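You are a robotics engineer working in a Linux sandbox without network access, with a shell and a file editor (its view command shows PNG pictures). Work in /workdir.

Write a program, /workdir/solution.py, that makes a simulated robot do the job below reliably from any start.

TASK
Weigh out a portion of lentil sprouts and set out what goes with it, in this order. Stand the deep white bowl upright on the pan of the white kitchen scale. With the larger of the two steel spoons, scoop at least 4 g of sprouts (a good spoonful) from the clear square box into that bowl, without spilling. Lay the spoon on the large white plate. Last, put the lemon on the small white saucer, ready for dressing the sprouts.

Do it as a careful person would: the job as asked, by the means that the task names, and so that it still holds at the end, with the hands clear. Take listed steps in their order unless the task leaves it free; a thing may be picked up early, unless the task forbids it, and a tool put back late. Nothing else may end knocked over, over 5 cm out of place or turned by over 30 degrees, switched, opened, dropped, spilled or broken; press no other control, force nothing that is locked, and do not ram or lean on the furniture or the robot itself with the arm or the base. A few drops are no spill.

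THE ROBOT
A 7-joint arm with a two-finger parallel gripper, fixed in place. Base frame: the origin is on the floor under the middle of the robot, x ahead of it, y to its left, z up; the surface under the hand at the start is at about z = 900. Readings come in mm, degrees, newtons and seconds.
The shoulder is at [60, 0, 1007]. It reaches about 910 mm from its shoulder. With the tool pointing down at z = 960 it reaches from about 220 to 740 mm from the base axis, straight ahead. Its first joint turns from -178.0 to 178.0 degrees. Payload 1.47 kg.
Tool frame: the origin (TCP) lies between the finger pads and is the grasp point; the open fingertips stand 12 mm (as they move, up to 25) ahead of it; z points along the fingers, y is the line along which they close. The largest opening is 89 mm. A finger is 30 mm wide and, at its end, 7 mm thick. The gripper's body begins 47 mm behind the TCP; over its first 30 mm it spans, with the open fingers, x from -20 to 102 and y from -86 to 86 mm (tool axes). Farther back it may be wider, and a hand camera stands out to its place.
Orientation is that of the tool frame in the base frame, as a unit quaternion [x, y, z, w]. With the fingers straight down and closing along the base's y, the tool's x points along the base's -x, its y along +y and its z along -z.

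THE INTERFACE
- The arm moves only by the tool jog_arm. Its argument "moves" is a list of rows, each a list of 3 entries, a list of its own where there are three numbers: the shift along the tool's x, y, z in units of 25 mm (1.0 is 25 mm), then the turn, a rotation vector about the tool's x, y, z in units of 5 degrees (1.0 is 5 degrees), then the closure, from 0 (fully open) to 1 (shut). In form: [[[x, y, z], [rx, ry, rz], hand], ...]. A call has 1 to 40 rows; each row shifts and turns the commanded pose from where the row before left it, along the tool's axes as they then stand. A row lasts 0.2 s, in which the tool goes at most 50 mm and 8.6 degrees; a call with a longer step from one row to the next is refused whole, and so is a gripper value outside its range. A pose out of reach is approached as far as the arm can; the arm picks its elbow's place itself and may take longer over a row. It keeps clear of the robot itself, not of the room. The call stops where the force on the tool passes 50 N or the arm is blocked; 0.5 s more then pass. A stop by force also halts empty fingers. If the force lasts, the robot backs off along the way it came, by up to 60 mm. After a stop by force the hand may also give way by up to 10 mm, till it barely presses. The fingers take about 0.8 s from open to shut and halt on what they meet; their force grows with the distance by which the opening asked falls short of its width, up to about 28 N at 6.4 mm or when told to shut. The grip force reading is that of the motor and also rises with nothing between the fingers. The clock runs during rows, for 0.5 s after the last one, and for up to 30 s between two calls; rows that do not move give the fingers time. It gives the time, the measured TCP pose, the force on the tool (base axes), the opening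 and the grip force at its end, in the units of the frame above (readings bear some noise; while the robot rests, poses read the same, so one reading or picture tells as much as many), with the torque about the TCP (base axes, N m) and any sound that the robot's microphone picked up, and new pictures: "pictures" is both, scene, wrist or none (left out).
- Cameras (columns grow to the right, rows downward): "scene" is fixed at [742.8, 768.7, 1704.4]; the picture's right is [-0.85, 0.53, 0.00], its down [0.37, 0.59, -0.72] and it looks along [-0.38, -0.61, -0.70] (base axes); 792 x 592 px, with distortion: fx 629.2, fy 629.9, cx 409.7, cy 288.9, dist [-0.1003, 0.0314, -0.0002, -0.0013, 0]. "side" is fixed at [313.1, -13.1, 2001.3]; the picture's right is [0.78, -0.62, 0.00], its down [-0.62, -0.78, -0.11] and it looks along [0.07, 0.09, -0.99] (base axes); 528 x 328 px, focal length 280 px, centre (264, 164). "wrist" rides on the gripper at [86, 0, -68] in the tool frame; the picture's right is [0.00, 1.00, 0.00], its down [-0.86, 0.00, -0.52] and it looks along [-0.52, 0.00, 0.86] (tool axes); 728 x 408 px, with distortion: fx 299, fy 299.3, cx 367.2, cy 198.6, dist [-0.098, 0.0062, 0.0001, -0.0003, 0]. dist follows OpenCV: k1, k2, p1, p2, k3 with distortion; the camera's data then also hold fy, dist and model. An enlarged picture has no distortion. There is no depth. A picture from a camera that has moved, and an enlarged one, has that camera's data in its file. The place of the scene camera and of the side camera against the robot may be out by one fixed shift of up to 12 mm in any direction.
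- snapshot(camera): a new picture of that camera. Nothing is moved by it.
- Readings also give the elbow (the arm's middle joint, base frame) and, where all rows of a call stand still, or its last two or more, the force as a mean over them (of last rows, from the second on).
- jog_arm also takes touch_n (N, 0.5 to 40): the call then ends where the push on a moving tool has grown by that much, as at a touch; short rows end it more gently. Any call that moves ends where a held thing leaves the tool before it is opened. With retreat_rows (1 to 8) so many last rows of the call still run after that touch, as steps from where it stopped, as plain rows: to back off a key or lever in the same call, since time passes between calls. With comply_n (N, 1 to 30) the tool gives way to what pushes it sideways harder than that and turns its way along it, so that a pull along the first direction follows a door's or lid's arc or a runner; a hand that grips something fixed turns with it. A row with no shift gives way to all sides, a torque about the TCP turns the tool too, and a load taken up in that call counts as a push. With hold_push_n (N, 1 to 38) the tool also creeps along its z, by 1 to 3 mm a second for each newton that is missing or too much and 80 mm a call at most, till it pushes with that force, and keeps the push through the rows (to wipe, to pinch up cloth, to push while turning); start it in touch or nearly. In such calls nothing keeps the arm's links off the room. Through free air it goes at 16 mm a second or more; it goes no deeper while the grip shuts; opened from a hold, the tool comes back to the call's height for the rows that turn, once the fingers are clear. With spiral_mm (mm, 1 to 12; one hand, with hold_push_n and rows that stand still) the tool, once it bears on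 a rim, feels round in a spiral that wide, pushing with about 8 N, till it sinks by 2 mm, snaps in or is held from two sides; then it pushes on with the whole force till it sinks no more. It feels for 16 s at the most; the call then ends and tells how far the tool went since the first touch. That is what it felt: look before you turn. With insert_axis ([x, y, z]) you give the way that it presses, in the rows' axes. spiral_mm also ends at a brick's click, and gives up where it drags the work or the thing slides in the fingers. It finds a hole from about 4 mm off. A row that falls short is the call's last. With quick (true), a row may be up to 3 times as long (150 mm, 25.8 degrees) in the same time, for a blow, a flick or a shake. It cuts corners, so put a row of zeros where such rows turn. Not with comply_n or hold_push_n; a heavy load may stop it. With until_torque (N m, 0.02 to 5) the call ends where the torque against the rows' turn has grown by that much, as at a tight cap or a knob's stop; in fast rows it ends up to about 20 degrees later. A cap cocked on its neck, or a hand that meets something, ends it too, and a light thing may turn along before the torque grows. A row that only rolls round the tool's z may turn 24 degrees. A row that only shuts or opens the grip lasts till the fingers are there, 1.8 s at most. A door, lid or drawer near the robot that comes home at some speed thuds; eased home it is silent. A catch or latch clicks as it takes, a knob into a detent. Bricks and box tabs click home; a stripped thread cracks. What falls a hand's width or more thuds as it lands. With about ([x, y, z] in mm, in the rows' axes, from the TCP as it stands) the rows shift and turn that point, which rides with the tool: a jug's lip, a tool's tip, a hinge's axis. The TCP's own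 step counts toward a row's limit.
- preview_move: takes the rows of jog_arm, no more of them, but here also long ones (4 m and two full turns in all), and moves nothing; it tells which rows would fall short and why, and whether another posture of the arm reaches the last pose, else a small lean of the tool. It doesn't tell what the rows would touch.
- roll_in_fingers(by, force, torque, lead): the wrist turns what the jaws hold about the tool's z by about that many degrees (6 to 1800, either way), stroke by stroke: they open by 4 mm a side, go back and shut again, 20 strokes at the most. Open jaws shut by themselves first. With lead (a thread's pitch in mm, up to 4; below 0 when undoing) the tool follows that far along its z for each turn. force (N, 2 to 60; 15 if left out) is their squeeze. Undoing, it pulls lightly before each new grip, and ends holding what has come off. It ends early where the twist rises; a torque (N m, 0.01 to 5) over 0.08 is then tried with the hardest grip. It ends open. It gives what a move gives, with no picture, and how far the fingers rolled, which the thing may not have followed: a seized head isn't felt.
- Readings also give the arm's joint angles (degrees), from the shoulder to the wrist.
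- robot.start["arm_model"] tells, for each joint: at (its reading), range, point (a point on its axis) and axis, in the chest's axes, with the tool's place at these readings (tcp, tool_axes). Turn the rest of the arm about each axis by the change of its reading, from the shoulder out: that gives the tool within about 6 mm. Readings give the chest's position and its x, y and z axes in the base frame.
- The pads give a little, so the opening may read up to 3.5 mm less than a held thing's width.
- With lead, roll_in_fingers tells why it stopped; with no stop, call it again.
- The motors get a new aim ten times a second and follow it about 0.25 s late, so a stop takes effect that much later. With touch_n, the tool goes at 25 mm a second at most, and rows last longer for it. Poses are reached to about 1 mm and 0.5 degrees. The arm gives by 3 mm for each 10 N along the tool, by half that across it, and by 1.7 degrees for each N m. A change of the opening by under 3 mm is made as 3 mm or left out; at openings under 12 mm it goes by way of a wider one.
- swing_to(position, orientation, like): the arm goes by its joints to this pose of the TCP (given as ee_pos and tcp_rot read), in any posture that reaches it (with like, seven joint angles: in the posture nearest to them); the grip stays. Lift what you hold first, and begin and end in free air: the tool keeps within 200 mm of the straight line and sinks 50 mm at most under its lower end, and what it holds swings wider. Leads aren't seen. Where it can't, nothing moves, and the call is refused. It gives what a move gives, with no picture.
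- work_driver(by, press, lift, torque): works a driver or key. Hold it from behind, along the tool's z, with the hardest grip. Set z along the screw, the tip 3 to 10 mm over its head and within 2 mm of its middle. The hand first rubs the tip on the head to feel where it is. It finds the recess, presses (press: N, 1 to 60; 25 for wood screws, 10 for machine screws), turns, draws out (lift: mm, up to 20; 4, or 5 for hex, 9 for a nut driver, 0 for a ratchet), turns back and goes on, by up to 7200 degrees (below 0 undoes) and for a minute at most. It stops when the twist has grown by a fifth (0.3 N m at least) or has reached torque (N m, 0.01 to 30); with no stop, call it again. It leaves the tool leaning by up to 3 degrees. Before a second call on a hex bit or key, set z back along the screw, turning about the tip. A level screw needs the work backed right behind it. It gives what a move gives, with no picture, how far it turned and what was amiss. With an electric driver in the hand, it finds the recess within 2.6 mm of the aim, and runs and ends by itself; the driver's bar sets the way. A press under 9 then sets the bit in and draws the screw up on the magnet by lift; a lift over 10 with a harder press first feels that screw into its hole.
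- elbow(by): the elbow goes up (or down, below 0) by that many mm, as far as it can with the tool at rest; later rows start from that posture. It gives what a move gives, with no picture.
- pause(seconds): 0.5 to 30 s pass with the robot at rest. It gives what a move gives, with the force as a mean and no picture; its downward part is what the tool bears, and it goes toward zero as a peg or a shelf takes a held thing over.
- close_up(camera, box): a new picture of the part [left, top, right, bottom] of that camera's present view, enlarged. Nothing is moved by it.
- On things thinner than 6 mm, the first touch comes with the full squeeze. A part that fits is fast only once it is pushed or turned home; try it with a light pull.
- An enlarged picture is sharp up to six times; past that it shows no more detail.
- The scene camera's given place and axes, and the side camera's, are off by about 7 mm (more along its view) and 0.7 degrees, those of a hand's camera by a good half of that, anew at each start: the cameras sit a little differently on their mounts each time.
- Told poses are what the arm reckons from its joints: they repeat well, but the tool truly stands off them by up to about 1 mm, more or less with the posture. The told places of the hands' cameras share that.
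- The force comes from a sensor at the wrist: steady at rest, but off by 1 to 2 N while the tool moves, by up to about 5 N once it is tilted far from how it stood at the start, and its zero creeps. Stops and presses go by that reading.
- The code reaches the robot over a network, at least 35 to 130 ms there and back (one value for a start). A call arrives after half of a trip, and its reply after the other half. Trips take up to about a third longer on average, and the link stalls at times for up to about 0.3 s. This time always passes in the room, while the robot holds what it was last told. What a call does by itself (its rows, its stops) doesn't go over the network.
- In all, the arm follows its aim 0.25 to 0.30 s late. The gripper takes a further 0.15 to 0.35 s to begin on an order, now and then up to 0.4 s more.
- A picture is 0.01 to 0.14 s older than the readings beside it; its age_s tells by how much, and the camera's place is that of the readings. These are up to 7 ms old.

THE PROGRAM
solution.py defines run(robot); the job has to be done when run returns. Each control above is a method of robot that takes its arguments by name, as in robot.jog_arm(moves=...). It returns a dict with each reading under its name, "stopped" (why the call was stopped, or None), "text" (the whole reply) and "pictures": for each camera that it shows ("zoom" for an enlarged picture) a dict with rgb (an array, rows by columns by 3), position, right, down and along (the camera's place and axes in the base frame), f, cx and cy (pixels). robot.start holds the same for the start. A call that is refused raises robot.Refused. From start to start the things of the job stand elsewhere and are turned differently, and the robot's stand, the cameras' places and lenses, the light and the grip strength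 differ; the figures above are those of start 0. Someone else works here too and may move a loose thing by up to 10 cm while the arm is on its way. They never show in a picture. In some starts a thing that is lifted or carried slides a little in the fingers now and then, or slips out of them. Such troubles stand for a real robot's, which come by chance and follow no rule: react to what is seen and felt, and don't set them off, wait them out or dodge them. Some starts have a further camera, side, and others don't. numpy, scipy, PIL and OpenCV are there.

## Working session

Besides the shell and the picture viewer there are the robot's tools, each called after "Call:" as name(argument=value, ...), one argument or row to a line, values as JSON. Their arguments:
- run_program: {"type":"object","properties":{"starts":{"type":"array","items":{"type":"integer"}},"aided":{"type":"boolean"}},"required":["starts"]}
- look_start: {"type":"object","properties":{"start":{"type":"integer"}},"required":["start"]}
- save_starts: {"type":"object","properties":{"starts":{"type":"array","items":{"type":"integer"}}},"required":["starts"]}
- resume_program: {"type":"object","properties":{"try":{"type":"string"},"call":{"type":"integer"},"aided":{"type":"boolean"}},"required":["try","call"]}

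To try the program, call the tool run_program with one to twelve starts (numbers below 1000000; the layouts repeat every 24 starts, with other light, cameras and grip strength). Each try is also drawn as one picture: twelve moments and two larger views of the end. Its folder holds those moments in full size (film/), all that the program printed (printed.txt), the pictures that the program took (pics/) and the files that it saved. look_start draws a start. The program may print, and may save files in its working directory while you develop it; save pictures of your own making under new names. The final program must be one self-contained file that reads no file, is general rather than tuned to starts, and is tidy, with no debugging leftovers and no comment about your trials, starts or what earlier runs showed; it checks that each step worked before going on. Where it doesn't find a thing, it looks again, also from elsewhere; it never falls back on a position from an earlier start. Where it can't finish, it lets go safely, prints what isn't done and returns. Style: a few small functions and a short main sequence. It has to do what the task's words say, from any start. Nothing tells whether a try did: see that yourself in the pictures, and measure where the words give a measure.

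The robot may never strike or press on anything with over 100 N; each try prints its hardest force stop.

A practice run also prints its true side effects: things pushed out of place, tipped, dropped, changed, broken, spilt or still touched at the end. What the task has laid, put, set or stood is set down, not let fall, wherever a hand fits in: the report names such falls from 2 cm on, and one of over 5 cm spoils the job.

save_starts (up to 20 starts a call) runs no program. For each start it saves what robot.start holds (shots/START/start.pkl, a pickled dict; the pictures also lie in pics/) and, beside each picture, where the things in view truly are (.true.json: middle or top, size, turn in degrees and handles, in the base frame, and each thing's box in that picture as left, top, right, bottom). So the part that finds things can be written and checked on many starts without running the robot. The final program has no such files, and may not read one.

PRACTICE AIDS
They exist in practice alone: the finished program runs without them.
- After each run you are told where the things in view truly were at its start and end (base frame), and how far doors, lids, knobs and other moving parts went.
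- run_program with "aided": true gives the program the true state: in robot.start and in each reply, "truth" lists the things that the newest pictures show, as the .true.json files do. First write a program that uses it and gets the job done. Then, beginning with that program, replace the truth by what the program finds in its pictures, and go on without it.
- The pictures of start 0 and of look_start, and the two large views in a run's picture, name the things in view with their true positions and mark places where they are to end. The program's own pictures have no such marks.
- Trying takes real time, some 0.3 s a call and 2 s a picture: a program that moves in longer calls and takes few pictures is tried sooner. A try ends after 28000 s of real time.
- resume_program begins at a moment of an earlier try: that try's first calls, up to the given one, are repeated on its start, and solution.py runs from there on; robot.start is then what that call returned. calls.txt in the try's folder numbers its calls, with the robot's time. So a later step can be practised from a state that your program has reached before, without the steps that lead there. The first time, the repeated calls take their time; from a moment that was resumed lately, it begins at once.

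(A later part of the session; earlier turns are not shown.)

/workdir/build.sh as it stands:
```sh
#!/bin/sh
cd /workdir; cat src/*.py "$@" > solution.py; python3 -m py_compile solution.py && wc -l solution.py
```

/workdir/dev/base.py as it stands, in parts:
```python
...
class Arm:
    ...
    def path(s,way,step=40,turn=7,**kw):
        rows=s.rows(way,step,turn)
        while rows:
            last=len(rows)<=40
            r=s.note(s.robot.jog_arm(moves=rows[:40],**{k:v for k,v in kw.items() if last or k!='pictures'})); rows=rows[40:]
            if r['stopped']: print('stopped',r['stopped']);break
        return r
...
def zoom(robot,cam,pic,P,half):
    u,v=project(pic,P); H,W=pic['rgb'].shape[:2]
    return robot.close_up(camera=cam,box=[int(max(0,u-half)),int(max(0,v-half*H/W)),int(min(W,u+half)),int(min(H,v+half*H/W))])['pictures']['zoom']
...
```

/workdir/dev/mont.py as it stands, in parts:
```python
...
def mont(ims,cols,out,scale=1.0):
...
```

View /workdir/runs/031_start160/film.png

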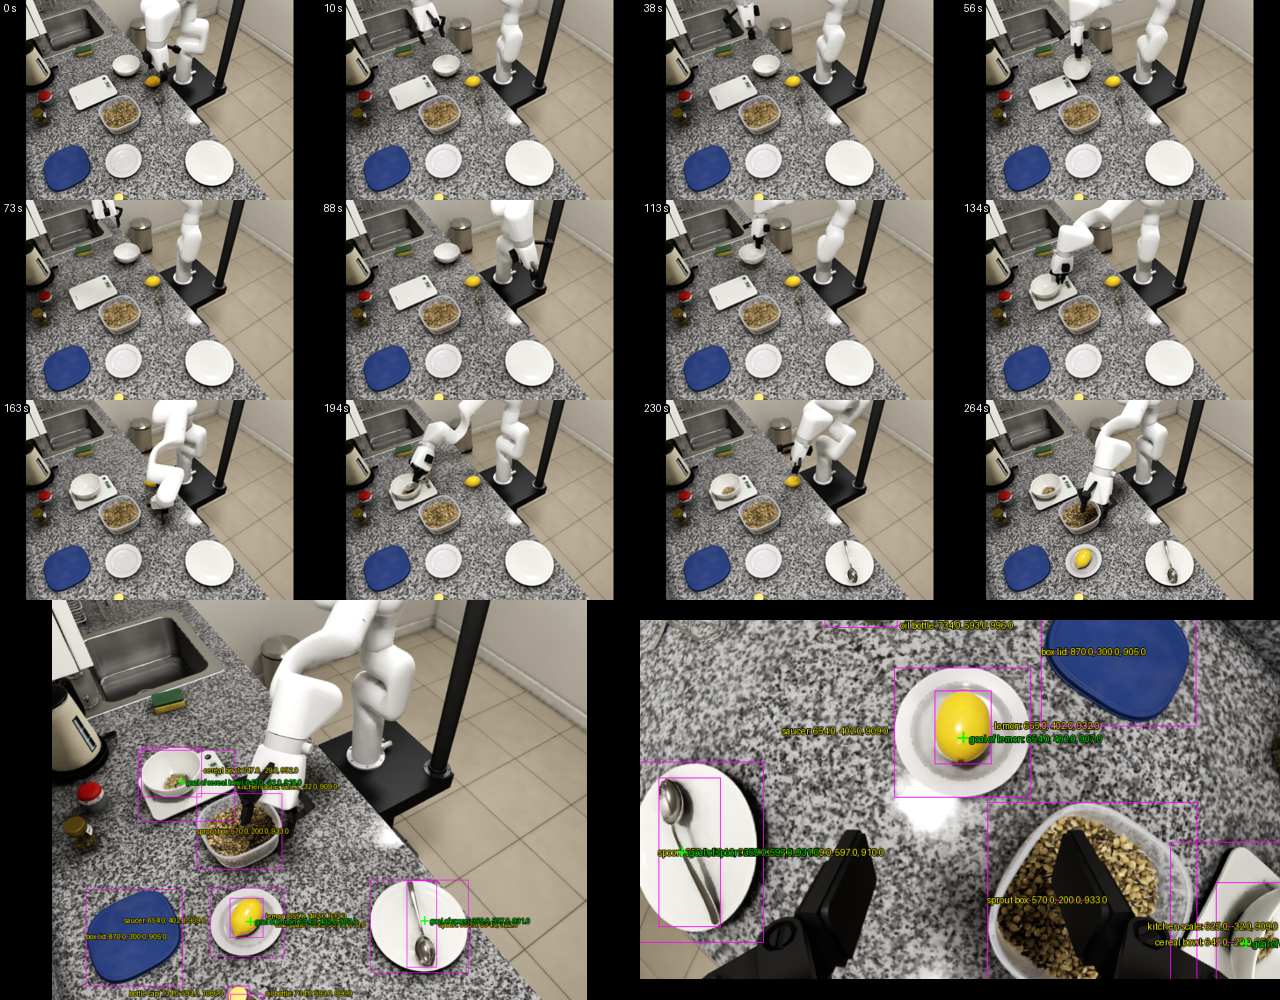

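```bash
cd /workdir && ls runs/031_start160 runs/031_start160/film; ls runs/031_start160/pics | grep -i zoom; cat dev/mont.py
```

```text
runs/031_start160:
calls.txt
film
film.png
pics
printed.txt
solution.py

runs/031_start160/film:
00_0s.png
01_10s.png
02_38s.png
03_56s.png
04_73s.png
05_88s.png
06_113s.png
07_134s.png
08_163s.png
09_194s.png
10_230s.png
11_264s.png
142_zoom.json
142_zoom.png
182_zoom.json
182_zoom.png
import sys,cv2,numpy as np,pickle
def mont(ims,cols,out,scale=1.0):
    h=max(i.shape[0] for i in ims);w=max(i.shape[1] for i in ims)
    rows=(len(ims)+cols-1)//cols
    M=np.zeros((rows*h,cols*w,3),np.uint8)
    for k,i in enumerate(ims):
        if i.ndim==2:i=np.dstack([i]*3)
        M[k//cols*h:k//cols*h+i.shape[0],k%cols*w:k%cols*w+i.shape[1]]=i
    if scale!=1: M=cv2.resize(M,None,fx=scale,fy=scale,interpolation=cv2.INTER_AREA)
    cv2.imwrite(out,M)
if __name__=='__main__':
    cam=sys.argv[1];ims=[]
    for s in sys.argv[4:]:
        im=pickle.load(open(f'shots/{s}/start.pkl','rb'))['pictures'][cam]['rgb'][:,:,::-1].copy()
        cv2.putText(im,s,(5,25),0,0.9,(0,0,255),2);ims.append(im)
    mont(ims,int(sys.argv[2]),'dev/m.png',float(sys.argv[3]))
```

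```bash
cd /workdir && cat > dev/ends.py <<'EOF'
import sys,glob,cv2,numpy as np
sys.path.insert(0,'dev')
from mont import mont
ims=[]
for d in sorted(glob.glob('runs/%s_start*'%sys.argv[1])):
    im=cv2.imread(sorted(glob.glob(d+'/film/*.png'))[-1]); im=cv2.resize(im,(480,360),interpolation=cv2.INTER_AREA)
    zs=sorted(glob.glob(d+'/pics/*zoom.png'))
    strip=np.zeros((110,480,3),np.uint8)
    for k,z in enumerate([zs[0],zs[-1]]): strip[:,k*160:k*160+160]=cv2.resize(cv2.imread(z),(160,110),interpolation=cv2.INTER_AREA)
    cv2.putText(strip,d.split('start')[1],(340,65),0,1.2,(0,255,255),2)
    ims.append(np.vstack([im,strip]))
mont(ims,4,'dev/ends_%s.png'%sys.argv[1])
EOF
python3 dev/ends.py 031
```

```text
(no output)
```

View /workdir/dev/ends_031.png

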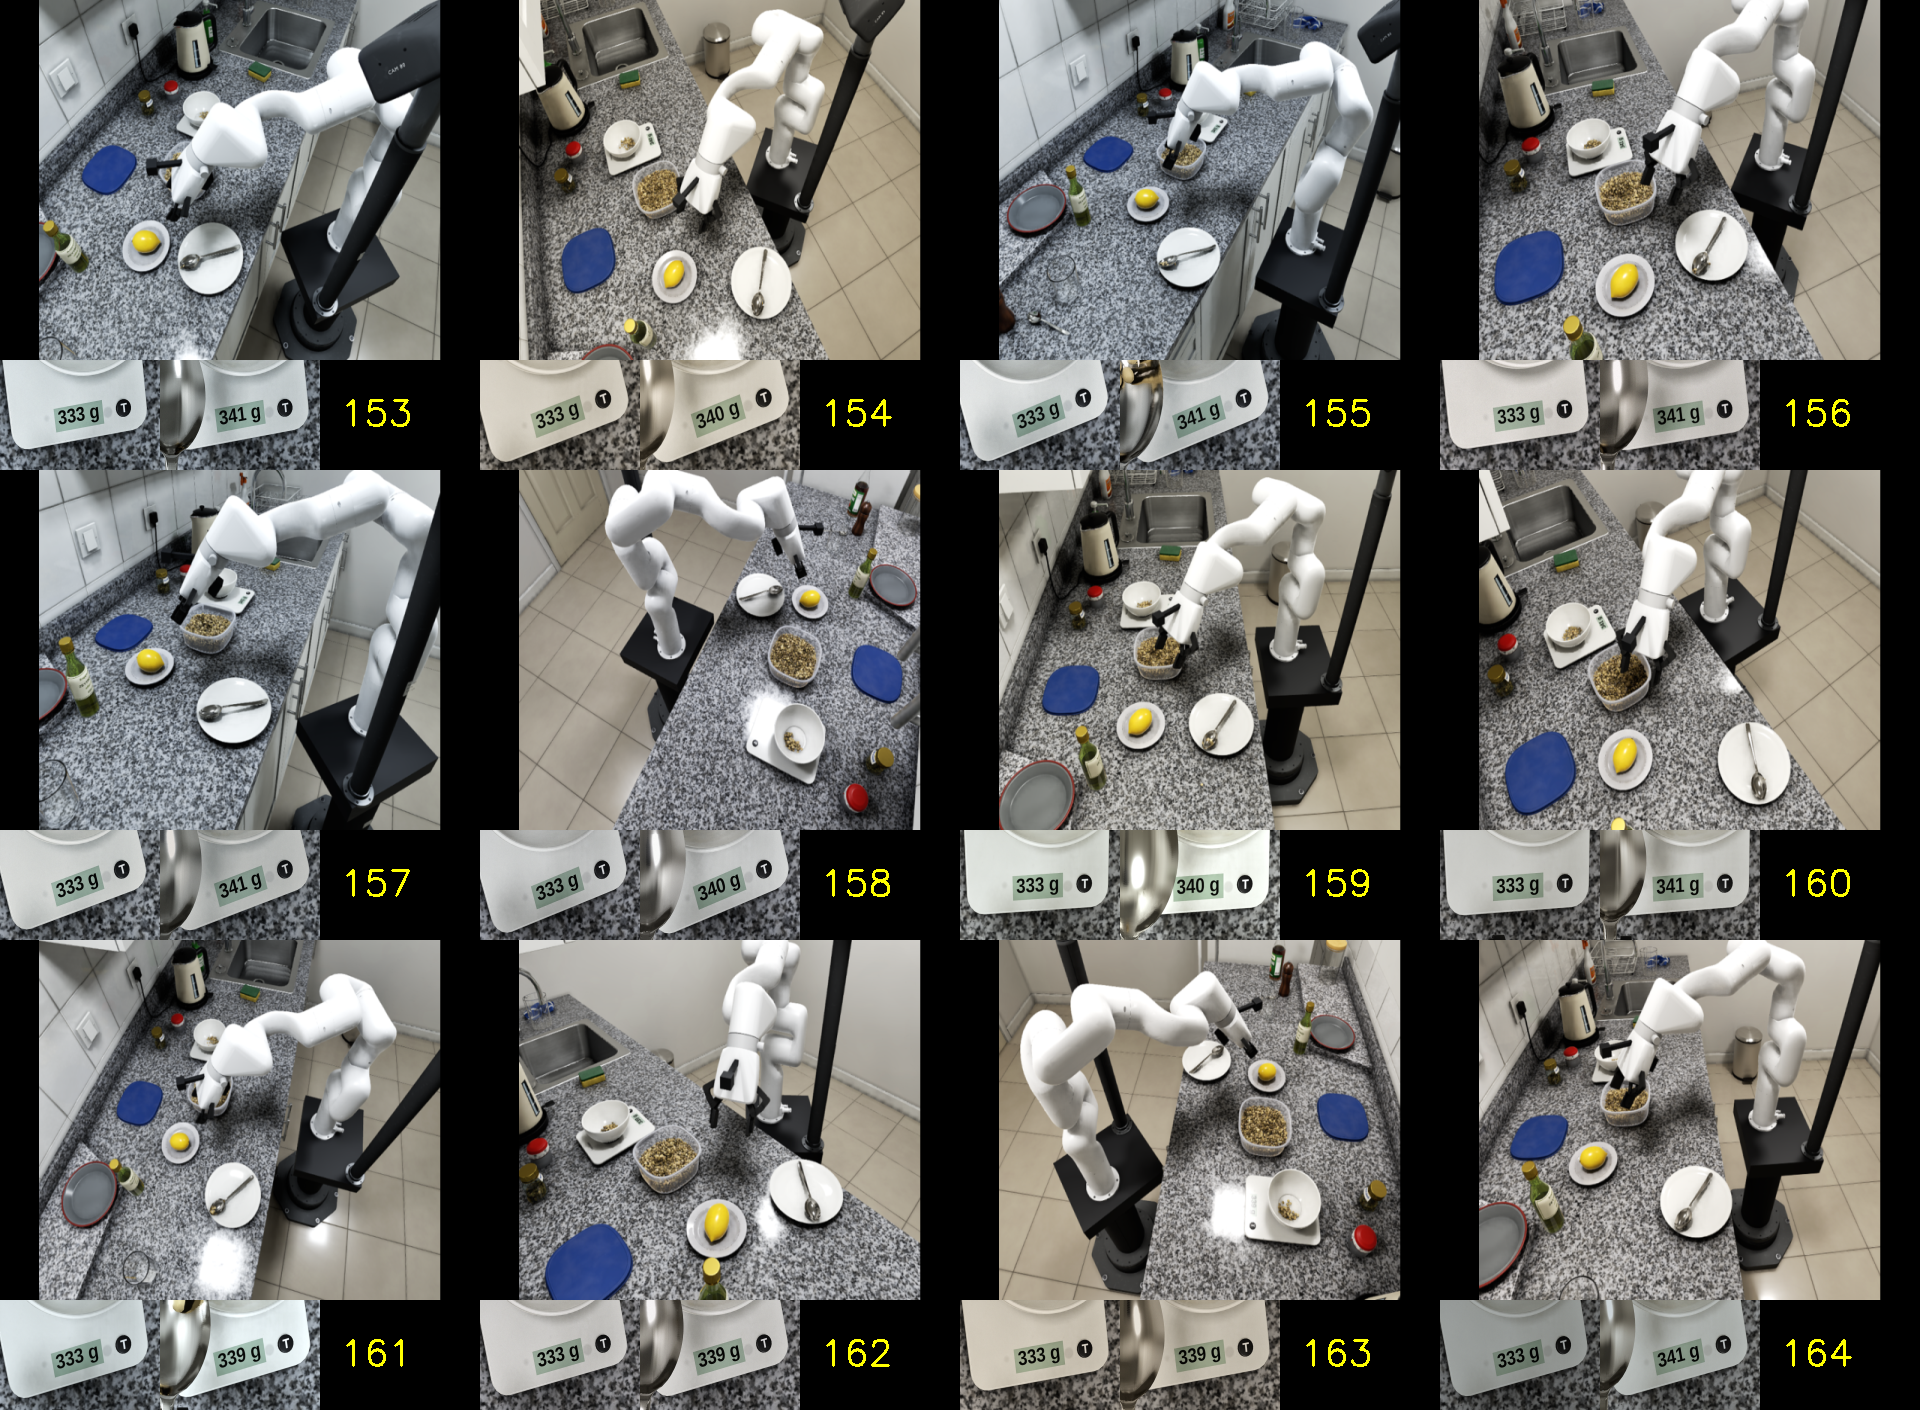

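Call:
run_program(
  starts=[165,166,167,168,169,170,171,172,173,174,175,176],
)

```text
start 165: the program ran to its end; ended at 212 s after 144 calls; force stops 0; side effects: none; picture: runs/032_start165/film.png
truly, at the start (base frame, mm): cereal bowl middle [431.0, -140.0, 934.0], turned 15.0 degrees; kitchen scale pan top [693.0, -82.0, 918.0], turned -90.0 degrees; spoon middle [457.0, 204.0, 909.0], turned -81.0 degrees; sprout box middle [620.0, 150.0, 933.0], turned -90.0 degrees; side plate middle [463.0, 475.0, 910.0], turned -65.0 degrees; lemon middle [366.0, 40.0, 928.0], turned 79.0 degrees; saucer middle [726.0, 414.0, 909.0], turned -6.0 degrees; kitchen scale tare button middle [589.0, -137.0, 919.0], slid to -0.0 (shut 0.0, open 2.0); kitchen scale middle [675.0, -82.0, 909.0], turned -90.0 degrees
truly, at the end (base frame, mm): cereal bowl middle [697.0, -79.0, 952.0], turned -51.0 degrees; kitchen scale pan top [693.0, -82.0, 918.0], turned -90.0 degrees; spoon middle [463.0, 475.0, 922.0], turned 50.0 degrees; sprout box middle [620.0, 150.0, 933.0], turned -90.0 degrees; side plate middle [463.0, 475.0, 910.0], turned -65.0 degrees; lemon middle [724.0, 410.0, 932.0], turned 33.0 degrees; saucer middle [726.0, 414.0, 909.0], turned -6.0 degrees; bottle cap middle [784.0, 543.0, 1086.0], turned -70.0 degrees; oil bottle middle [784.0, 543.0, 996.0], turned -70.0 degrees; box lid middle [920.0, 250.0, 905.0], turned -90.0 degrees; tumbler middle [650.0, 750.0, 946.0], turned -90.0 degrees; fruit dish middle [925.0, 613.0, 938.0], turned -90.0 degrees
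truly, parts that move: kitchen scale tare button slides from 0 (shut) to 2 (open) mm: -0 at the start, -0 to -0 on the way, -0 at the end; kettle switch turns from 0 (shut) to 14 (open) degrees: 0 at the start, 0 to 0 on the way, 0 at the end; dial turns from 0 (shut) to 355 (open) degrees: 0 at the start, 0 to 0 on the way, 0 at the end; kettle lid turns from 0 (shut) to 82 (open) degrees: -0 at the start, -0 to -0 on the way, -0 at the end; cupboard lamp switch rocker turns from -7 (shut) to 7 (open) degrees: -7 at the start, -7 to -7 on the way, -7 at the end
6 g of sprouts in the bowl
Done.

start 166: the program ran to its end; ended at 210 s after 145 calls; force stops 0; side effects: none; picture: runs/032_start166/film.png
truly, at the start (base frame, mm): cereal bowl middle [382.0, -76.0, 934.0], turned -178.0 degrees; kitchen scale pan top [693.0, -32.0, 918.0], turned -90.0 degrees; spoon middle [417.0, 246.0, 909.0], turned -8.0 degrees; sprout box middle [620.0, 200.0, 933.0], turned -90.0 degrees; side plate middle [432.0, 565.0, 910.0], turned 19.0 degrees; lemon middle [466.0, 136.0, 928.0], turned -75.0 degrees; saucer middle [663.0, 465.0, 909.0], turned -179.0 degrees
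truly, at the end (base frame, mm): cereal bowl middle [698.0, -29.0, 952.0], turned 114.0 degrees; kitchen scale pan top [693.0, -32.0, 918.0], turned -90.0 degrees; spoon middle [434.0, 565.0, 922.0], turned 57.0 degrees; sprout box middle [620.0, 200.0, 933.0], turned -90.0 degrees; side plate middle [432.0, 565.0, 910.0], turned 19.0 degrees; lemon middle [667.0, 467.0, 932.0], turned -140.0 degrees; saucer middle [663.0, 465.0, 909.0], turned -179.0 degrees; bottle cap middle [784.0, 593.0, 1086.0], turned -70.0 degrees; oil bottle middle [784.0, 593.0, 996.0], turned -70.0 degrees; box lid middle [920.0, 300.0, 905.0], turned -90.0 degrees
truly, parts that move: kitchen scale tare button slides from 0 (shut) to 2 (open) mm: -0 at the start, -0 to -0 on the way, -0 at the end; kettle switch turns from 0 (shut) to 14 (open) degrees: 0 at the start, 0 to 0 on the way, 0 at the end; dial turns from 0 (shut) to 355 (open) degrees: 0 at the start, 0 to 0 on the way, 0 at the end; left bowl cupboard door turns from 0 (shut) to 108 (open) degrees: 0 at the start, 0 to 0 on the way, 0 at the end; top counter drawer slides from 0 (shut) to 475 (open) mm: 0 at the start, 0 to 0 on the way, 0 at the end; second counter drawer slides from 0 (shut) to 475 (open) mm: 0 at the start, 0 to 0 on the way, 0 at the end
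8 g of sprouts in the bowl
Done.

start 167: the simulator could not run this start; take another

start 168: the program ran to its end; ended at 219 s after 154 calls; force stops 0; side effects: none; picture: runs/032_start168/film.png
truly, at the start (base frame, mm): cereal bowl middle [369.0, -221.0, 934.0], turned -104.0 degrees; kitchen scale pan top [643.0, -182.0, 918.0], turned -90.0 degrees; spoon middle [370.0, 30.0, 909.0], turned 0.0 degrees; sprout box middle [570.0, 50.0, 933.0], turned -90.0 degrees; side plate middle [391.0, 477.0, 910.0], turned -77.0 degrees; lemon middle [406.0, -50.0, 928.0], turned -163.0 degrees; saucer middle [557.0, 246.0, 909.0], turned -105.0 degrees
truly, at the end (base frame, mm): cereal bowl middle [649.0, -181.0, 952.0], turned -166.0 degrees; kitchen scale pan top [643.0, -182.0, 918.0], turned -90.0 degrees; spoon middle [393.0, 480.0, 923.0], turned 53.0 degrees; sprout box middle [570.0, 50.0, 933.0], turned -90.0 degrees; side plate middle [391.0, 477.0, 910.0], turned -77.0 degrees; lemon middle [550.0, 255.0, 932.0], turned -151.0 degrees; saucer middle [557.0, 246.0, 909.0], turned -105.0 degrees; bottle cap middle [734.0, 443.0, 1086.0], turned -70.0 degrees; oil bottle middle [734.0, 443.0, 996.0], turned -70.0 degrees; box lid middle [870.0, 150.0, 905.0], turned -90.0 degrees
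truly, parts that move: kitchen scale tare button slides from 0 (shut) to 2 (open) mm: -0 at the start, -0 to -0 on the way, -0 at the end; dial turns from 0 (shut) to 355 (open) degrees: 0 at the start, 0 to 0 on the way, 0 at the end; kettle switch turns from 0 (shut) to 14 (open) degrees: 0 at the start, 0 to 0 on the way, 0 at the end; mill head turns from 0 (shut) to 360 (open) degrees: 0 at the start, 0 to 0 on the way, 0 at the end
6 g of sprouts in the bowl
Done.

start 169: the program ran to its end; ended at 203 s after 144 calls; force stops 0; side effects: none; picture: runs/032_start169/film.png
truly, at the start (base frame, mm): cereal bowl middle [370.0, -250.0, 934.0], turned -90.0 degrees; kitchen scale pan top [643.0, -232.0, 918.0], turned -90.0 degrees; spoon middle [366.0, 0.0, 909.0], turned 139.0 degrees; sprout box middle [570.0, 0.0, 933.0], turned -90.0 degrees; side plate middle [362.0, 432.0, 910.0], turned -140.0 degrees; lemon middle [390.0, -120.0, 928.0], turned 0.0 degrees; saucer middle [667.0, 209.0, 909.0], turned 74.0 degrees
truly, at the end (base frame, mm): cereal bowl middle [646.0, -233.0, 952.0], turned -154.0 degrees; kitchen scale pan top [643.0, -232.0, 918.0], turned -90.0 degrees; spoon middle [364.0, 432.0, 922.0], turned 55.0 degrees; sprout box middle [570.0, 0.0, 933.0], turned -90.0 degrees; side plate middle [362.0, 432.0, 910.0], turned -140.0 degrees; lemon middle [661.0, 206.0, 932.0], turned 20.0 degrees; saucer middle [667.0, 209.0, 909.0], turned 74.0 degrees; bottle cap middle [734.0, 393.0, 1086.0], turned -70.0 degrees; oil bottle middle [734.0, 393.0, 996.0], turned -70.0 degrees; box lid middle [870.0, 100.0, 905.0], turned -90.0 degrees
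truly, parts that move: kitchen scale tare button slides from 0 (shut) to 2 (open) mm: -0 at the start, -0 to -0 on the way, -0 at the end; kettle switch turns from 0 (shut) to 14 (open) degrees: 0 at the start, 0 to 0 on the way, 0 at the end; dial turns from 0 (shut) to 355 (open) degrees: 0 at the start, 0 to 0 on the way, 0 at the end
8 g of sprouts in the bowl
Done.

start 170: the program ran to its end; ended at 216 s after 154 calls; force stops 0; side effects: none; picture: runs/032_start170/film.png
truly, at the start (base frame, mm): cereal bowl middle [491.0, 206.0, 934.0], turned 135.0 degrees; kitchen scale pan top [654.0, 397.0, 918.0], turned -45.0 degrees; spoon middle [219.0, 460.0, 909.0], turned -14.0 degrees; sprout box middle [438.0, 509.0, 933.0], turned -45.0 degrees; side plate middle [25.0, 638.0, 910.0], turned -155.0 degrees; lemon middle [396.0, 297.0, 928.0], turned 45.0 degrees; saucer middle [332.0, 727.0, 909.0], turned -138.0 degrees
truly, at the end (base frame, mm): cereal bowl middle [658.0, 400.0, 952.0], turned 61.0 degrees; kitchen scale pan top [654.0, 397.0, 918.0], turned -45.0 degrees; spoon middle [24.0, 642.0, 923.0], turned 92.0 degrees; sprout box middle [438.0, 509.0, 933.0], turned -45.0 degrees; side plate middle [25.0, 638.0, 910.0], turned -155.0 degrees; lemon middle [330.0, 723.0, 932.0], turned 67.0 degrees; saucer middle [332.0, 727.0, 909.0], turned -139.0 degrees; bottle cap middle [276.0, 903.0, 1086.0], turned -25.0 degrees; oil bottle middle [276.0, 903.0, 996.0], turned -25.0 degrees; box lid middle [580.0, 792.0, 905.0], turned -45.0 degrees
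truly, parts that move: kitchen scale tare button slides from 0 (shut) to 2 (open) mm: -0 at the start, -0 to -0 on the way, -0 at the end; kettle switch turns from 0 (shut) to 14 (open) degrees: 0 at the start, 0 to 0 on the way, 0 at the end; dial turns from 0 (shut) to 355 (open) degrees: 0 at the start, 0 to 0 on the way, 0 at the end; kettle lid turns from 0 (shut) to 82 (open) degrees: -0 at the start, -0 to -0 on the way, -0 at the end; top counter drawer slides from 0 (shut) to 475 (open) mm: 0 at the start, 0 to 0 on the way, 0 at the end; second counter drawer slides from 0 (shut) to 475 (open) mm: 0 at the start, 0 to 0 on the way, 0 at the end
8 g of sprouts in the bowl
Done.

start 171: the program ran to its end; ended at 211 s after 146 calls; force stops 0; side effects: none; picture: runs/032_start171/film.png
truly, at the start (base frame, mm): cereal bowl middle [154.0, -297.0, 934.0], turned -47.0 degrees; kitchen scale pan top [397.0, -513.0, 918.0], turned -135.0 degrees; spoon middle [392.0, -107.0, 909.0], turned 170.0 degrees; sprout box middle [509.0, -297.0, 933.0], turned -135.0 degrees; side plate middle [540.0, 30.0, 910.0], turned -38.0 degrees; lemon middle [297.0, -255.0, 928.0], turned -45.0 degrees; saucer middle [776.0, -37.0, 909.0], turned 41.0 degrees; kitchen scale tare button middle [284.0, -478.0, 919.0], slid to -0.0 (shut 0.0, open 2.0); kitchen scale middle [384.0, -500.0, 909.0], turned -135.0 degrees
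truly, at the end (base frame, mm): cereal bowl middle [400.0, -515.0, 952.0], turned -111.0 degrees; kitchen scale pan top [397.0, -513.0, 918.0], turned -135.0 degrees; spoon middle [542.0, 33.0, 922.0], turned 3.0 degrees; sprout box middle [509.0, -297.0, 933.0], turned -135.0 degrees; side plate middle [540.0, 30.0, 910.0], turned -38.0 degrees; lemon middle [773.0, -38.0, 932.0], turned -1.0 degrees; saucer middle [776.0, -37.0, 909.0], turned 41.0 degrees; bottle cap middle [903.0, -135.0, 1086.0], turned -115.0 degrees; oil bottle middle [903.0, -135.0, 996.0], turned -115.0 degrees; tumbler middle [955.0, 106.0, 946.0], turned -135.0 degrees
truly, parts that move: kitchen scale tare button slides from 0 (shut) to 2 (open) mm: -0 at the start, -0 to -0 on the way, -0 at the end; kettle switch turns from 0 (shut) to 14 (open) degrees: 0 at the start, 0 to 0 on the way, 0 at the end; dial turns from 0 (shut) to 355 (open) degrees: 0 at the start, 0 to 0 on the way, 0 at the end; kettle lid turns from 0 (shut) to 82 (open) degrees: -0 at the start, -0 to -0 on the way, -0 at the end; top counter drawer slides from 0 (shut) to 475 (open) mm: 0 at the start, 0 to 0 on the way, 0 at the end; mill head turns from 0 (shut) to 360 (open) degrees: 0 at the start, 0 to 0 on the way, 0 at the end
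7 g of sprouts in the bowl
Done.

start 172: the program ran to its end; ended at 221 s after 158 calls; force stops 0; side effects: none; picture: runs/032_start172/film.png
truly, at the start (base frame, mm): cereal bowl middle [419.0, 184.0, 934.0], turned 136.0 degrees; kitchen scale pan top [583.0, 397.0, 918.0], turned -45.0 degrees; spoon middle [194.0, 371.0, 909.0], turned -148.0 degrees; sprout box middle [368.0, 509.0, 933.0], turned -45.0 degrees; side plate middle [23.0, 537.0, 910.0], turned 138.0 degrees; lemon middle [330.0, 320.0, 928.0], turned -120.0 degrees; saucer middle [197.0, 684.0, 909.0], turned -149.0 degrees; kitchen scale tare button middle [549.0, 284.0, 919.0], slid to -0.0 (shut 0.0, open 2.0)
truly, at the end (base frame, mm): cereal bowl middle [587.0, 396.0, 952.0], turned 82.0 degrees; kitchen scale pan top [583.0, 397.0, 918.0], turned -45.0 degrees; spoon middle [25.0, 541.0, 922.0], turned 94.0 degrees; sprout box middle [368.0, 509.0, 933.0], turned -45.0 degrees; side plate middle [23.0, 537.0, 910.0], turned 138.0 degrees; lemon middle [199.0, 686.0, 932.0], turned -100.0 degrees; saucer middle [197.0, 684.0, 909.0], turned -149.0 degrees; bottle cap middle [205.0, 903.0, 1086.0], turned -25.0 degrees; oil bottle middle [205.0, 903.0, 996.0], turned -25.0 degrees; box lid middle [509.0, 792.0, 905.0], turned -45.0 degrees
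truly, parts that move: kitchen scale tare button slides from 0 (shut) to 2 (open) mm: -0 at the start, -0 to -0 on the way, -0 at the end; kettle switch turns from 0 (shut) to 14 (open) degrees: 0 at the start, 0 to 0 on the way, 0 at the end; dial turns from 0 (shut) to 355 (open) degrees: 0 at the start, 0 to 0 on the way, 0 at the end; kettle lid turns from 0 (shut) to 82 (open) degrees: -0 at the start, -0 to -0 on the way, -0 at the end; left bowl cupboard door turns from 0 (shut) to 108 (open) degrees: 0 at the start, 0 to 0 on the way, 0 at the end
10 g of sprouts in the bowl
Done.

start 173: the program ran to its end; ended at 453 s after 357 calls; force stops 0; side effects: spoon was dropped, not set down; spoon was let fall 9 cm into its place; picture: runs/032_start173/film.png
truly, at the start (base frame, mm): cereal bowl middle [385.0, -142.0, 934.0], turned 84.0 degrees; kitchen scale pan top [643.0, -82.0, 918.0], turned -90.0 degrees; spoon middle [289.0, 131.0, 909.0], turned -91.0 degrees; sprout box middle [570.0, 150.0, 933.0], turned -90.0 degrees; side plate middle [367.0, 422.0, 910.0], turned -118.0 degrees; lemon middle [391.0, 65.0, 928.0], turned -33.0 degrees; saucer middle [662.0, 397.0, 909.0], turned 74.0 degrees
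truly, at the end (base frame, mm): cereal bowl middle [648.0, -82.0, 952.0], turned 17.0 degrees; kitchen scale pan top [643.0, -82.0, 918.0], turned -90.0 degrees; spoon middle [500.0, 152.0, 961.0], turned 35.0 degrees; sprout box middle [570.0, 150.0, 933.0], turned -90.0 degrees; side plate middle [367.0, 422.0, 910.0], turned -118.0 degrees; lemon middle [391.0, 65.0, 928.0], turned -33.0 degrees; saucer middle [662.0, 397.0, 909.0], turned 74.0 degrees; bottle cap middle [734.0, 543.0, 1086.0], turned -70.0 degrees; oil bottle middle [734.0, 543.0, 996.0], turned -70.0 degrees
truly, parts that move: kitchen scale tare button slides from 0 (shut) to 2 (open) mm: -0 at the start, -0 to -0 on the way, -0 at the end; kettle switch turns from 0 (shut) to 14 (open) degrees: 0 at the start, 0 to 0 on the way, 0 at the end; dial turns from 0 (shut) to 355 (open) degrees: 0 at the start, 0 to 0 on the way, 0 at the end; kettle lid turns from 0 (shut) to 82 (open) degrees: -0 at the start, -0 to -0 on the way, -0 at the end; left bowl cupboard door turns from 0 (shut) to 108 (open) degrees: 0 at the start, 0 to 0 on the way, 0 at the end
Setback: the spoon slid in the fingers
Setback: the spoon slid in the fingers
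Setback: the spoon slipped out of the fingers
Setback: lost sight of the spoon on plate
Setback: lost sight of the spoon on plate
Setback: lost sight of the spoon on plate
Not done: sprouts in the bowl, spoon on the plate, lemon on the saucer

start 174: the program ran to its end; ended at 204 s after 145 calls; force stops 0; side effects: none; picture: runs/032_start174/film.png
truly, at the start (base frame, mm): cereal bowl middle [440.0, -201.0, 934.0], turned -149.0 degrees; kitchen scale pan top [643.0, -32.0, 918.0], turned -90.0 degrees; spoon middle [315.0, 163.0, 909.0], turned -98.0 degrees; sprout box middle [570.0, 200.0, 933.0], turned -90.0 degrees; side plate middle [365.0, 527.0, 910.0], turned -171.0 degrees; lemon middle [414.0, 59.0, 928.0], turned 76.0 degrees; saucer middle [579.0, 535.0, 909.0], turned 168.0 degrees
truly, at the end (base frame, mm): cereal bowl middle [646.0, -30.0, 952.0], turned 158.0 degrees; kitchen scale pan top [643.0, -32.0, 918.0], turned -90.0 degrees; spoon middle [365.0, 528.0, 923.0], turned 60.0 degrees; sprout box middle [570.0, 200.0, 933.0], turned -90.0 degrees; side plate middle [365.0, 527.0, 910.0], turned -171.0 degrees; lemon middle [575.0, 531.0, 932.0], turned 49.0 degrees; saucer middle [579.0, 535.0, 909.0], turned 168.0 degrees; bottle cap middle [734.0, 593.0, 1086.0], turned -70.0 degrees; oil bottle middle [734.0, 593.0, 996.0], turned -70.0 degrees; tumbler middle [600.0, 800.0, 946.0], turned -90.0 degrees; box lid middle [870.0, 300.0, 905.0], turned -90.0 degrees
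truly, parts that move: kitchen scale tare button slides from 0 (shut) to 2 (open) mm: -0 at the start, -0 to -0 on the way, -0 at the end; kettle switch turns from 0 (shut) to 14 (open) degrees: 0 at the start, 0 to 0 on the way, 0 at the end; dial turns from 0 (shut) to 355 (open) degrees: 0 at the start, 0 to 0 on the way, 0 at the end; kettle lid turns from 0 (shut) to 82 (open) degrees: -0 at the start, -0 to -0 on the way, -0 at the end; top counter drawer slides from 0 (shut) to 475 (open) mm: 0 at the start, 0 to 0 on the way, 0 at the end; mill head turns from 0 (shut) to 360 (open) degrees: 0 at the start, 0 to 0 on the way, 0 at the end
7 g of sprouts in the bowl
Done.

start 175: the program ran to its end; ended at 205 s after 154 calls; force stops 0; side effects: none; picture: runs/032_start175/film.png
truly, at the start (base frame, mm): cereal bowl middle [496.0, 156.0, 934.0], turned 134.0 degrees; kitchen scale pan top [619.0, 362.0, 918.0], turned -45.0 degrees; spoon middle [276.0, 318.0, 909.0], turned 45.0 degrees; sprout box middle [403.0, 474.0, 933.0], turned -45.0 degrees; side plate middle [135.0, 452.0, 910.0], turned -42.0 degrees; lemon middle [319.0, 237.0, 928.0], turned 108.0 degrees; saucer middle [210.0, 669.0, 909.0], turned 131.0 degrees; kitchen scale tare button middle [584.0, 249.0, 919.0], slid to -0.0 (shut 0.0, open 2.0); kitchen scale middle [606.0, 349.0, 909.0], turned -45.0 degrees
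truly, at the end (base frame, mm): cereal bowl middle [622.0, 365.0, 952.0], turned 62.0 degrees; kitchen scale pan top [619.0, 362.0, 918.0], turned -45.0 degrees; spoon middle [134.0, 455.0, 922.0], turned 80.0 degrees; sprout box middle [403.0, 474.0, 933.0], turned -45.0 degrees; side plate middle [135.0, 452.0, 910.0], turned -42.0 degrees; lemon middle [209.0, 664.0, 932.0], turned 81.0 degrees; saucer middle [210.0, 669.0, 909.0], turned 131.0 degrees; bottle cap middle [240.0, 868.0, 1086.0], turned -25.0 degrees; oil bottle middle [240.0, 868.0, 996.0], turned -25.0 degrees; tumbler middle [0.0, 919.0, 946.0], turned -45.0 degrees
truly, parts that move: kitchen scale tare button slides from 0 (shut) to 2 (open) mm: -0 at the start, -0 to -0 on the way, -0 at the end; kettle switch turns from 0 (shut) to 14 (open) degrees: 0 at the start, 0 to 0 on the way, 0 at the end; dial turns from 0 (shut) to 355 (open) degrees: 0 at the start, 0 to 0 on the way, 0 at the end; kettle lid turns from 0 (shut) to 82 (open) degrees: -0 at the start, -0 to -0 on the way, -0 at the end; left bowl cupboard door turns from 0 (shut) to 108 (open) degrees: 0 at the start, 0 to 0 on the way, 0 at the end; top counter drawer slides from 0 (shut) to 475 (open) mm: 0 at the start, 0 to 0 on the way, 0 at the end
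6 g of sprouts in the bowl
Done.

start 176: the program ran to its end; ended at 294 s after 213 calls; force stops 0; side effects: none; picture: runs/032_start176/film.png
truly, at the start (base frame, mm): cereal bowl middle [366.0, 144.0, 934.0], turned -141.0 degrees; kitchen scale pan top [583.0, 397.0, 918.0], turned -45.0 degrees; spoon middle [221.0, 359.0, 909.0], turned -160.0 degrees; sprout box middle [368.0, 509.0, 933.0], turned -45.0 degrees; side plate middle [65.0, 501.0, 910.0], turned 51.0 degrees; lemon middle [293.0, 279.0, 928.0], turned 39.0 degrees; saucer middle [137.0, 759.0, 909.0], turned 121.0 degrees
truly, at the end (base frame, mm): cereal bowl middle [584.0, 401.0, 952.0], turned 154.0 degrees; kitchen scale pan top [583.0, 397.0, 918.0], turned -45.0 degrees; spoon middle [63.0, 501.0, 922.0], turned 91.0 degrees; sprout box middle [368.0, 509.0, 933.0], turned -45.0 degrees; side plate middle [65.0, 501.0, 910.0], turned 51.0 degrees; lemon middle [135.0, 756.0, 932.0], turned 87.0 degrees; saucer middle [137.0, 759.0, 909.0], turned 121.0 degrees; bottle cap middle [205.0, 903.0, 1086.0], turned -25.0 degrees; oil bottle middle [205.0, 903.0, 996.0], turned -25.0 degrees; tumbler middle [-35.0, 955.0, 946.0], turned -45.0 degrees
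truly, parts that move: kitchen scale tare button slides from 0 (shut) to 2 (open) mm: -0 at the start, -0 to -0 on the way, -0 at the end; kettle switch turns from 0 (shut) to 14 (open) degrees: 0 at the start, 0 to 0 on the way, 0 at the end; dial turns from 0 (shut) to 355 (open) degrees: 0 at the start, 0 to 0 on the way, 0 at the end; kettle lid turns from 0 (shut) to 82 (open) degrees: -0 at the start, -0 to -0 on the way, -0 at the end; top counter drawer slides from 0 (shut) to 475 (open) mm: 0 at the start, 0 to 0 on the way, 0 at the end; mill head turns from 0 (shut) to 360 (open) degrees: 0 at the start, 0 to 0 on the way, 0 at the end
Setback: got no grip on the spoon
Setback: got no grip on the spoon
Setback: got no grip on the spoon
Setback: got no grip on the spoon
7 g of sprouts in the bowl
Done.
```

View /workdir/runs/032_start173/film.png

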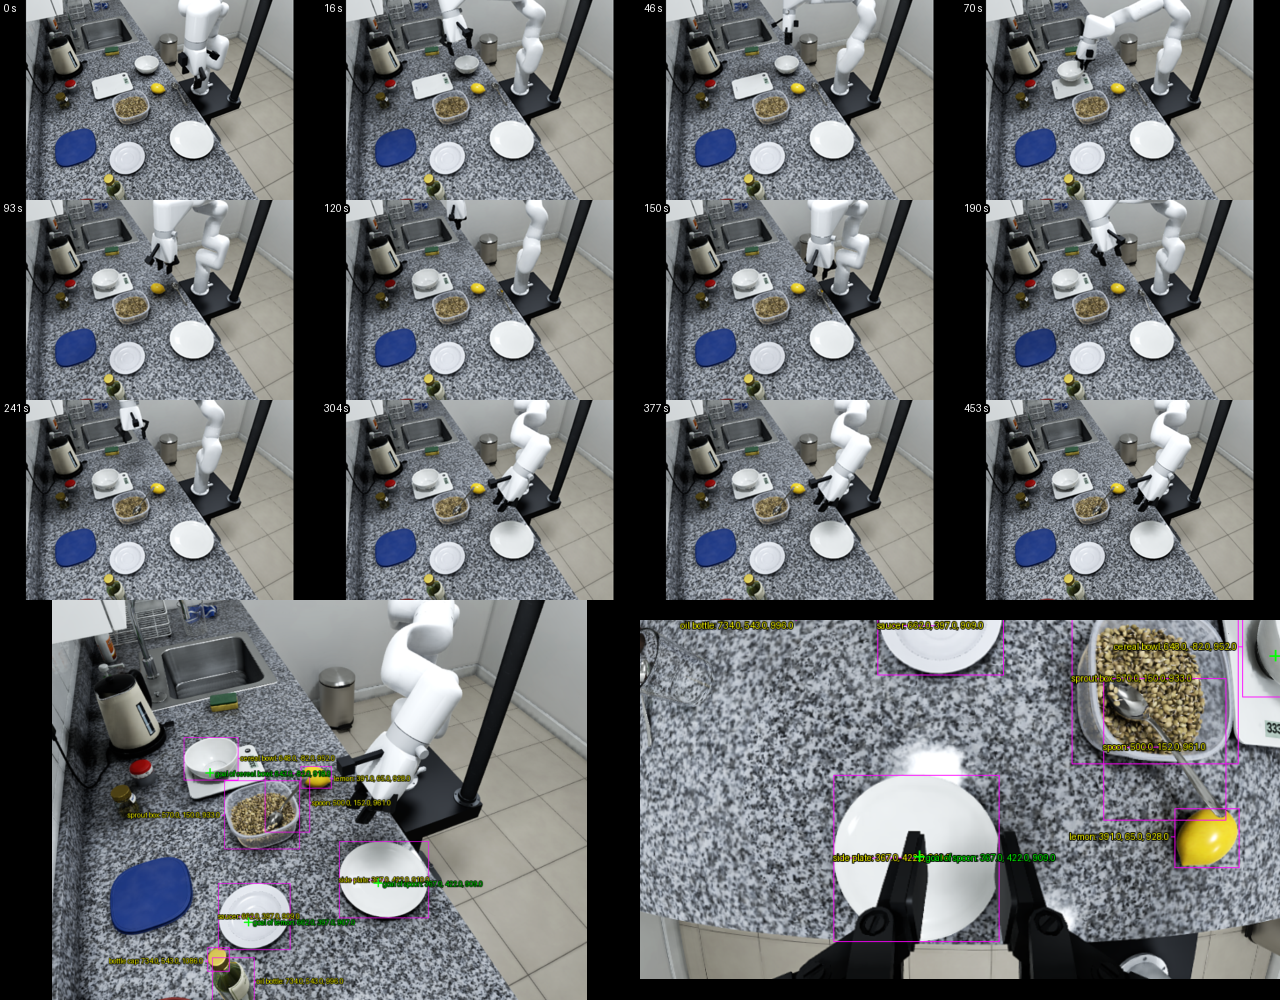

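```bash
cd /workdir && cut -c1-150 runs/032_start173/calls.txt | sed -n '60,190p' | grep -v preview | head -100; ./build.sh dev/debug.py
```

```text
60 83.3 s jog_arm
61 84.4 s jog_arm
63 87.8 s jog_arm
64 88.6 s jog_arm
66 90.2 s jog_arm
67 91.0 s jog_arm
68 91.6 s close_up
69 93.4 s swing_to
70 94.7 s jog_arm
72 98.8 s jog_arm
73 99.7 s jog_arm
75 101.2 s jog_arm
76 104.9 s jog_arm
77 105.8 s jog_arm
78 109.1 s jog_arm
79 110.6 s jog_arm
80 112.1 s jog_arm
81 113.4 s jog_arm
83 114.0 s jog_arm
84 115.1 s jog_arm
85 120.0 s swing_to
86 121.9 s jog_arm
88 123.6 s jog_arm
89 124.5 s jog_arm
91 126.2 s jog_arm
92 127.1 s jog_arm
94 128.9 s jog_arm
95 129.8 s jog_arm
97 131.5 s jog_arm
98 132.4 s jog_arm
100 134.1 s jog_arm
101 135.0 s jog_arm
103 136.8 s jog_arm
104 137.7 s jog_arm
106 139.4 s jog_arm
107 140.3 s jog_arm
109 142.1 s jog_arm
110 143.0 s jog_arm
111 148.6 s swing_to
112 150.2 s jog_arm
114 154.7 s jog_arm
115 155.6 s jog_arm
117 157.1 s jog_arm
118 160.8 s jog_arm
119 161.7 s jog_arm
120 164.9 s jog_arm
121 166.4 s jog_arm
122 167.8 s jog_arm
123 168.5 s jog_arm
124 170.2 s jog_arm
125 175.4 s swing_to
126 177.3 s jog_arm
128 179.0 s jog_arm
129 179.8 s jog_arm
131 181.6 s jog_arm
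132 182.5 s jog_arm
134 184.3 s jog_arm
135 185.2 s jog_arm
137 186.9 s jog_arm
138 187.8 s jog_arm
140 189.7 s jog_arm
141 190.6 s jog_arm
143 192.3 s jog_arm
144 193.2 s jog_arm
146 195.0 s jog_arm
147 195.9 s jog_arm
149 197.6 s jog_arm
150 198.5 s jog_arm
151 203.7 s swing_to
152 205.6 s jog_arm
154 210.0 s jog_arm
155 210.9 s jog_arm
157 212.4 s jog_arm
158 216.1 s jog_arm
159 217.0 s jog_arm
160 220.2 s jog_arm
161 221.7 s jog_arm
162 223.2 s jog_arm
163 224.5 s jog_arm
165 227.9 s jog_arm
166 231.7 s swing_to
167 233.6 s jog_arm
169 235.2 s jog_arm
170 236.1 s jog_arm
172 238.7 s jog_arm
173 239.6 s jog_arm
175 241.4 s jog_arm
176 242.3 s jog_arm
178 244.2 s jog_arm
179 245.1 s jog_arm
181 246.8 s jog_arm
182 248.5 s jog_arm
184 250.3 s jog_arm
185 251.2 s jog_arm
187 252.9 s jog_arm
188 253.8 s jog_arm
190 255.6 s jog_arm
935 solution.py
```

Call:
run_program(
  starts=[173,176],
  aided=true,
)

```text
start 173: the program ran to its end; ended at 231 s after 163 calls; force stops 0; side effects: none; picture: runs/033_start173/film.png
truly, at the start (base frame, mm): cereal bowl middle [385.0, -142.0, 934.0], turned 84.0 degrees; kitchen scale pan top [643.0, -82.0, 918.0], turned -90.0 degrees; spoon middle [289.0, 131.0, 909.0], turned -91.0 degrees; sprout box middle [570.0, 150.0, 933.0], turned -90.0 degrees; side plate middle [367.0, 422.0, 910.0], turned -118.0 degrees; lemon middle [391.0, 65.0, 928.0], turned -33.0 degrees; saucer middle [662.0, 397.0, 909.0], turned 74.0 degrees
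truly, at the end (base frame, mm): cereal bowl middle [649.0, -84.0, 952.0], turned 18.0 degrees; kitchen scale pan top [643.0, -82.0, 918.0], turned -90.0 degrees; spoon middle [334.0, 94.0, 909.0], turned -97.0 degrees; sprout box middle [570.0, 150.0, 933.0], turned -90.0 degrees; side plate middle [367.0, 422.0, 910.0], turned -118.0 degrees; lemon middle [393.0, 65.0, 928.0], turned -31.0 degrees; saucer middle [662.0, 397.0, 909.0], turned 74.0 degrees; kitchen scale tare button middle [539.0, -137.0, 919.0], slid to -0.0 (shut 0.0, open 2.0); kitchen scale middle [625.0, -82.0, 909.0], turned -90.0 degrees
truly, parts that move: kitchen scale tare button slides from 0 (shut) to 2 (open) mm: -0 at the start, -0 to -0 on the way, -0 at the end; kettle switch turns from 0 (shut) to 14 (open) degrees: 0 at the start, 0 to 0 on the way, 0 at the end; dial turns from 0 (shut) to 355 (open) degrees: 0 at the start, 0 to 0 on the way, 0 at the end; kettle lid turns from 0 (shut) to 82 (open) degrees: -0 at the start, -0 to -0 on the way, -0 at the end
Setback: got no grip on the spoon
Setback: got no grip on the spoon
Setback: got no grip on the spoon
Setback: got no grip on the spoon
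Setback: got no grip on the spoon
Setback: got no grip on the spoon
Not done: sprouts in the bowl, spoon on the plate, lemon on the saucer

start 176: the program ran to its end; ended at 214 s after 157 calls; force stops 0; side effects: none; picture: runs/033_start176/film.png
truly, at the start (base frame, mm): cereal bowl middle [366.0, 144.0, 934.0], turned -141.0 degrees; kitchen scale pan top [583.0, 397.0, 918.0], turned -45.0 degrees; spoon middle [221.0, 359.0, 909.0], turned -160.0 degrees; sprout box middle [368.0, 509.0, 933.0], turned -45.0 degrees; side plate middle [65.0, 501.0, 910.0], turned 51.0 degrees; lemon middle [293.0, 279.0, 928.0], turned 39.0 degrees; saucer middle [137.0, 759.0, 909.0], turned 121.0 degrees
truly, at the end (base frame, mm): cereal bowl middle [583.0, 401.0, 952.0], turned 154.0 degrees; kitchen scale pan top [583.0, 397.0, 918.0], turned -45.0 degrees; spoon middle [65.0, 501.0, 922.0], turned 89.0 degrees; sprout box middle [368.0, 509.0, 933.0], turned -45.0 degrees; side plate middle [65.0, 501.0, 910.0], turned 51.0 degrees; lemon middle [136.0, 755.0, 932.0], turned 82.0 degrees; saucer middle [137.0, 759.0, 909.0], turned 121.0 degrees; bottle cap middle [205.0, 903.0, 1086.0], turned -25.0 degrees; oil bottle middle [205.0, 903.0, 996.0], turned -25.0 degrees; tumbler middle [-35.0, 955.0, 946.0], turned -45.0 degrees
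truly, parts that move: kitchen scale tare button slides from 0 (shut) to 2 (open) mm: -0 at the start, -0 to -0 on the way, -0 at the end; kettle switch turns from 0 (shut) to 14 (open) degrees: 0 at the start, 0 to 0 on the way, 0 at the end; dial turns from 0 (shut) to 355 (open) degrees: 0 at the start, 0 to 0 on the way, 0 at the end; kettle lid turns from 0 (shut) to 82 (open) degrees: -0 at the start, -0 to -0 on the way, -0 at the end; top counter drawer slides from 0 (shut) to 475 (open) mm: 0 at the start, 0 to 0 on the way, 0 at the end; mill head turns from 0 (shut) to 360 (open) degrees: 0 at the start, 0 to 0 on the way, 0 at the end
7 g of sprouts in the bowl
Done.
```

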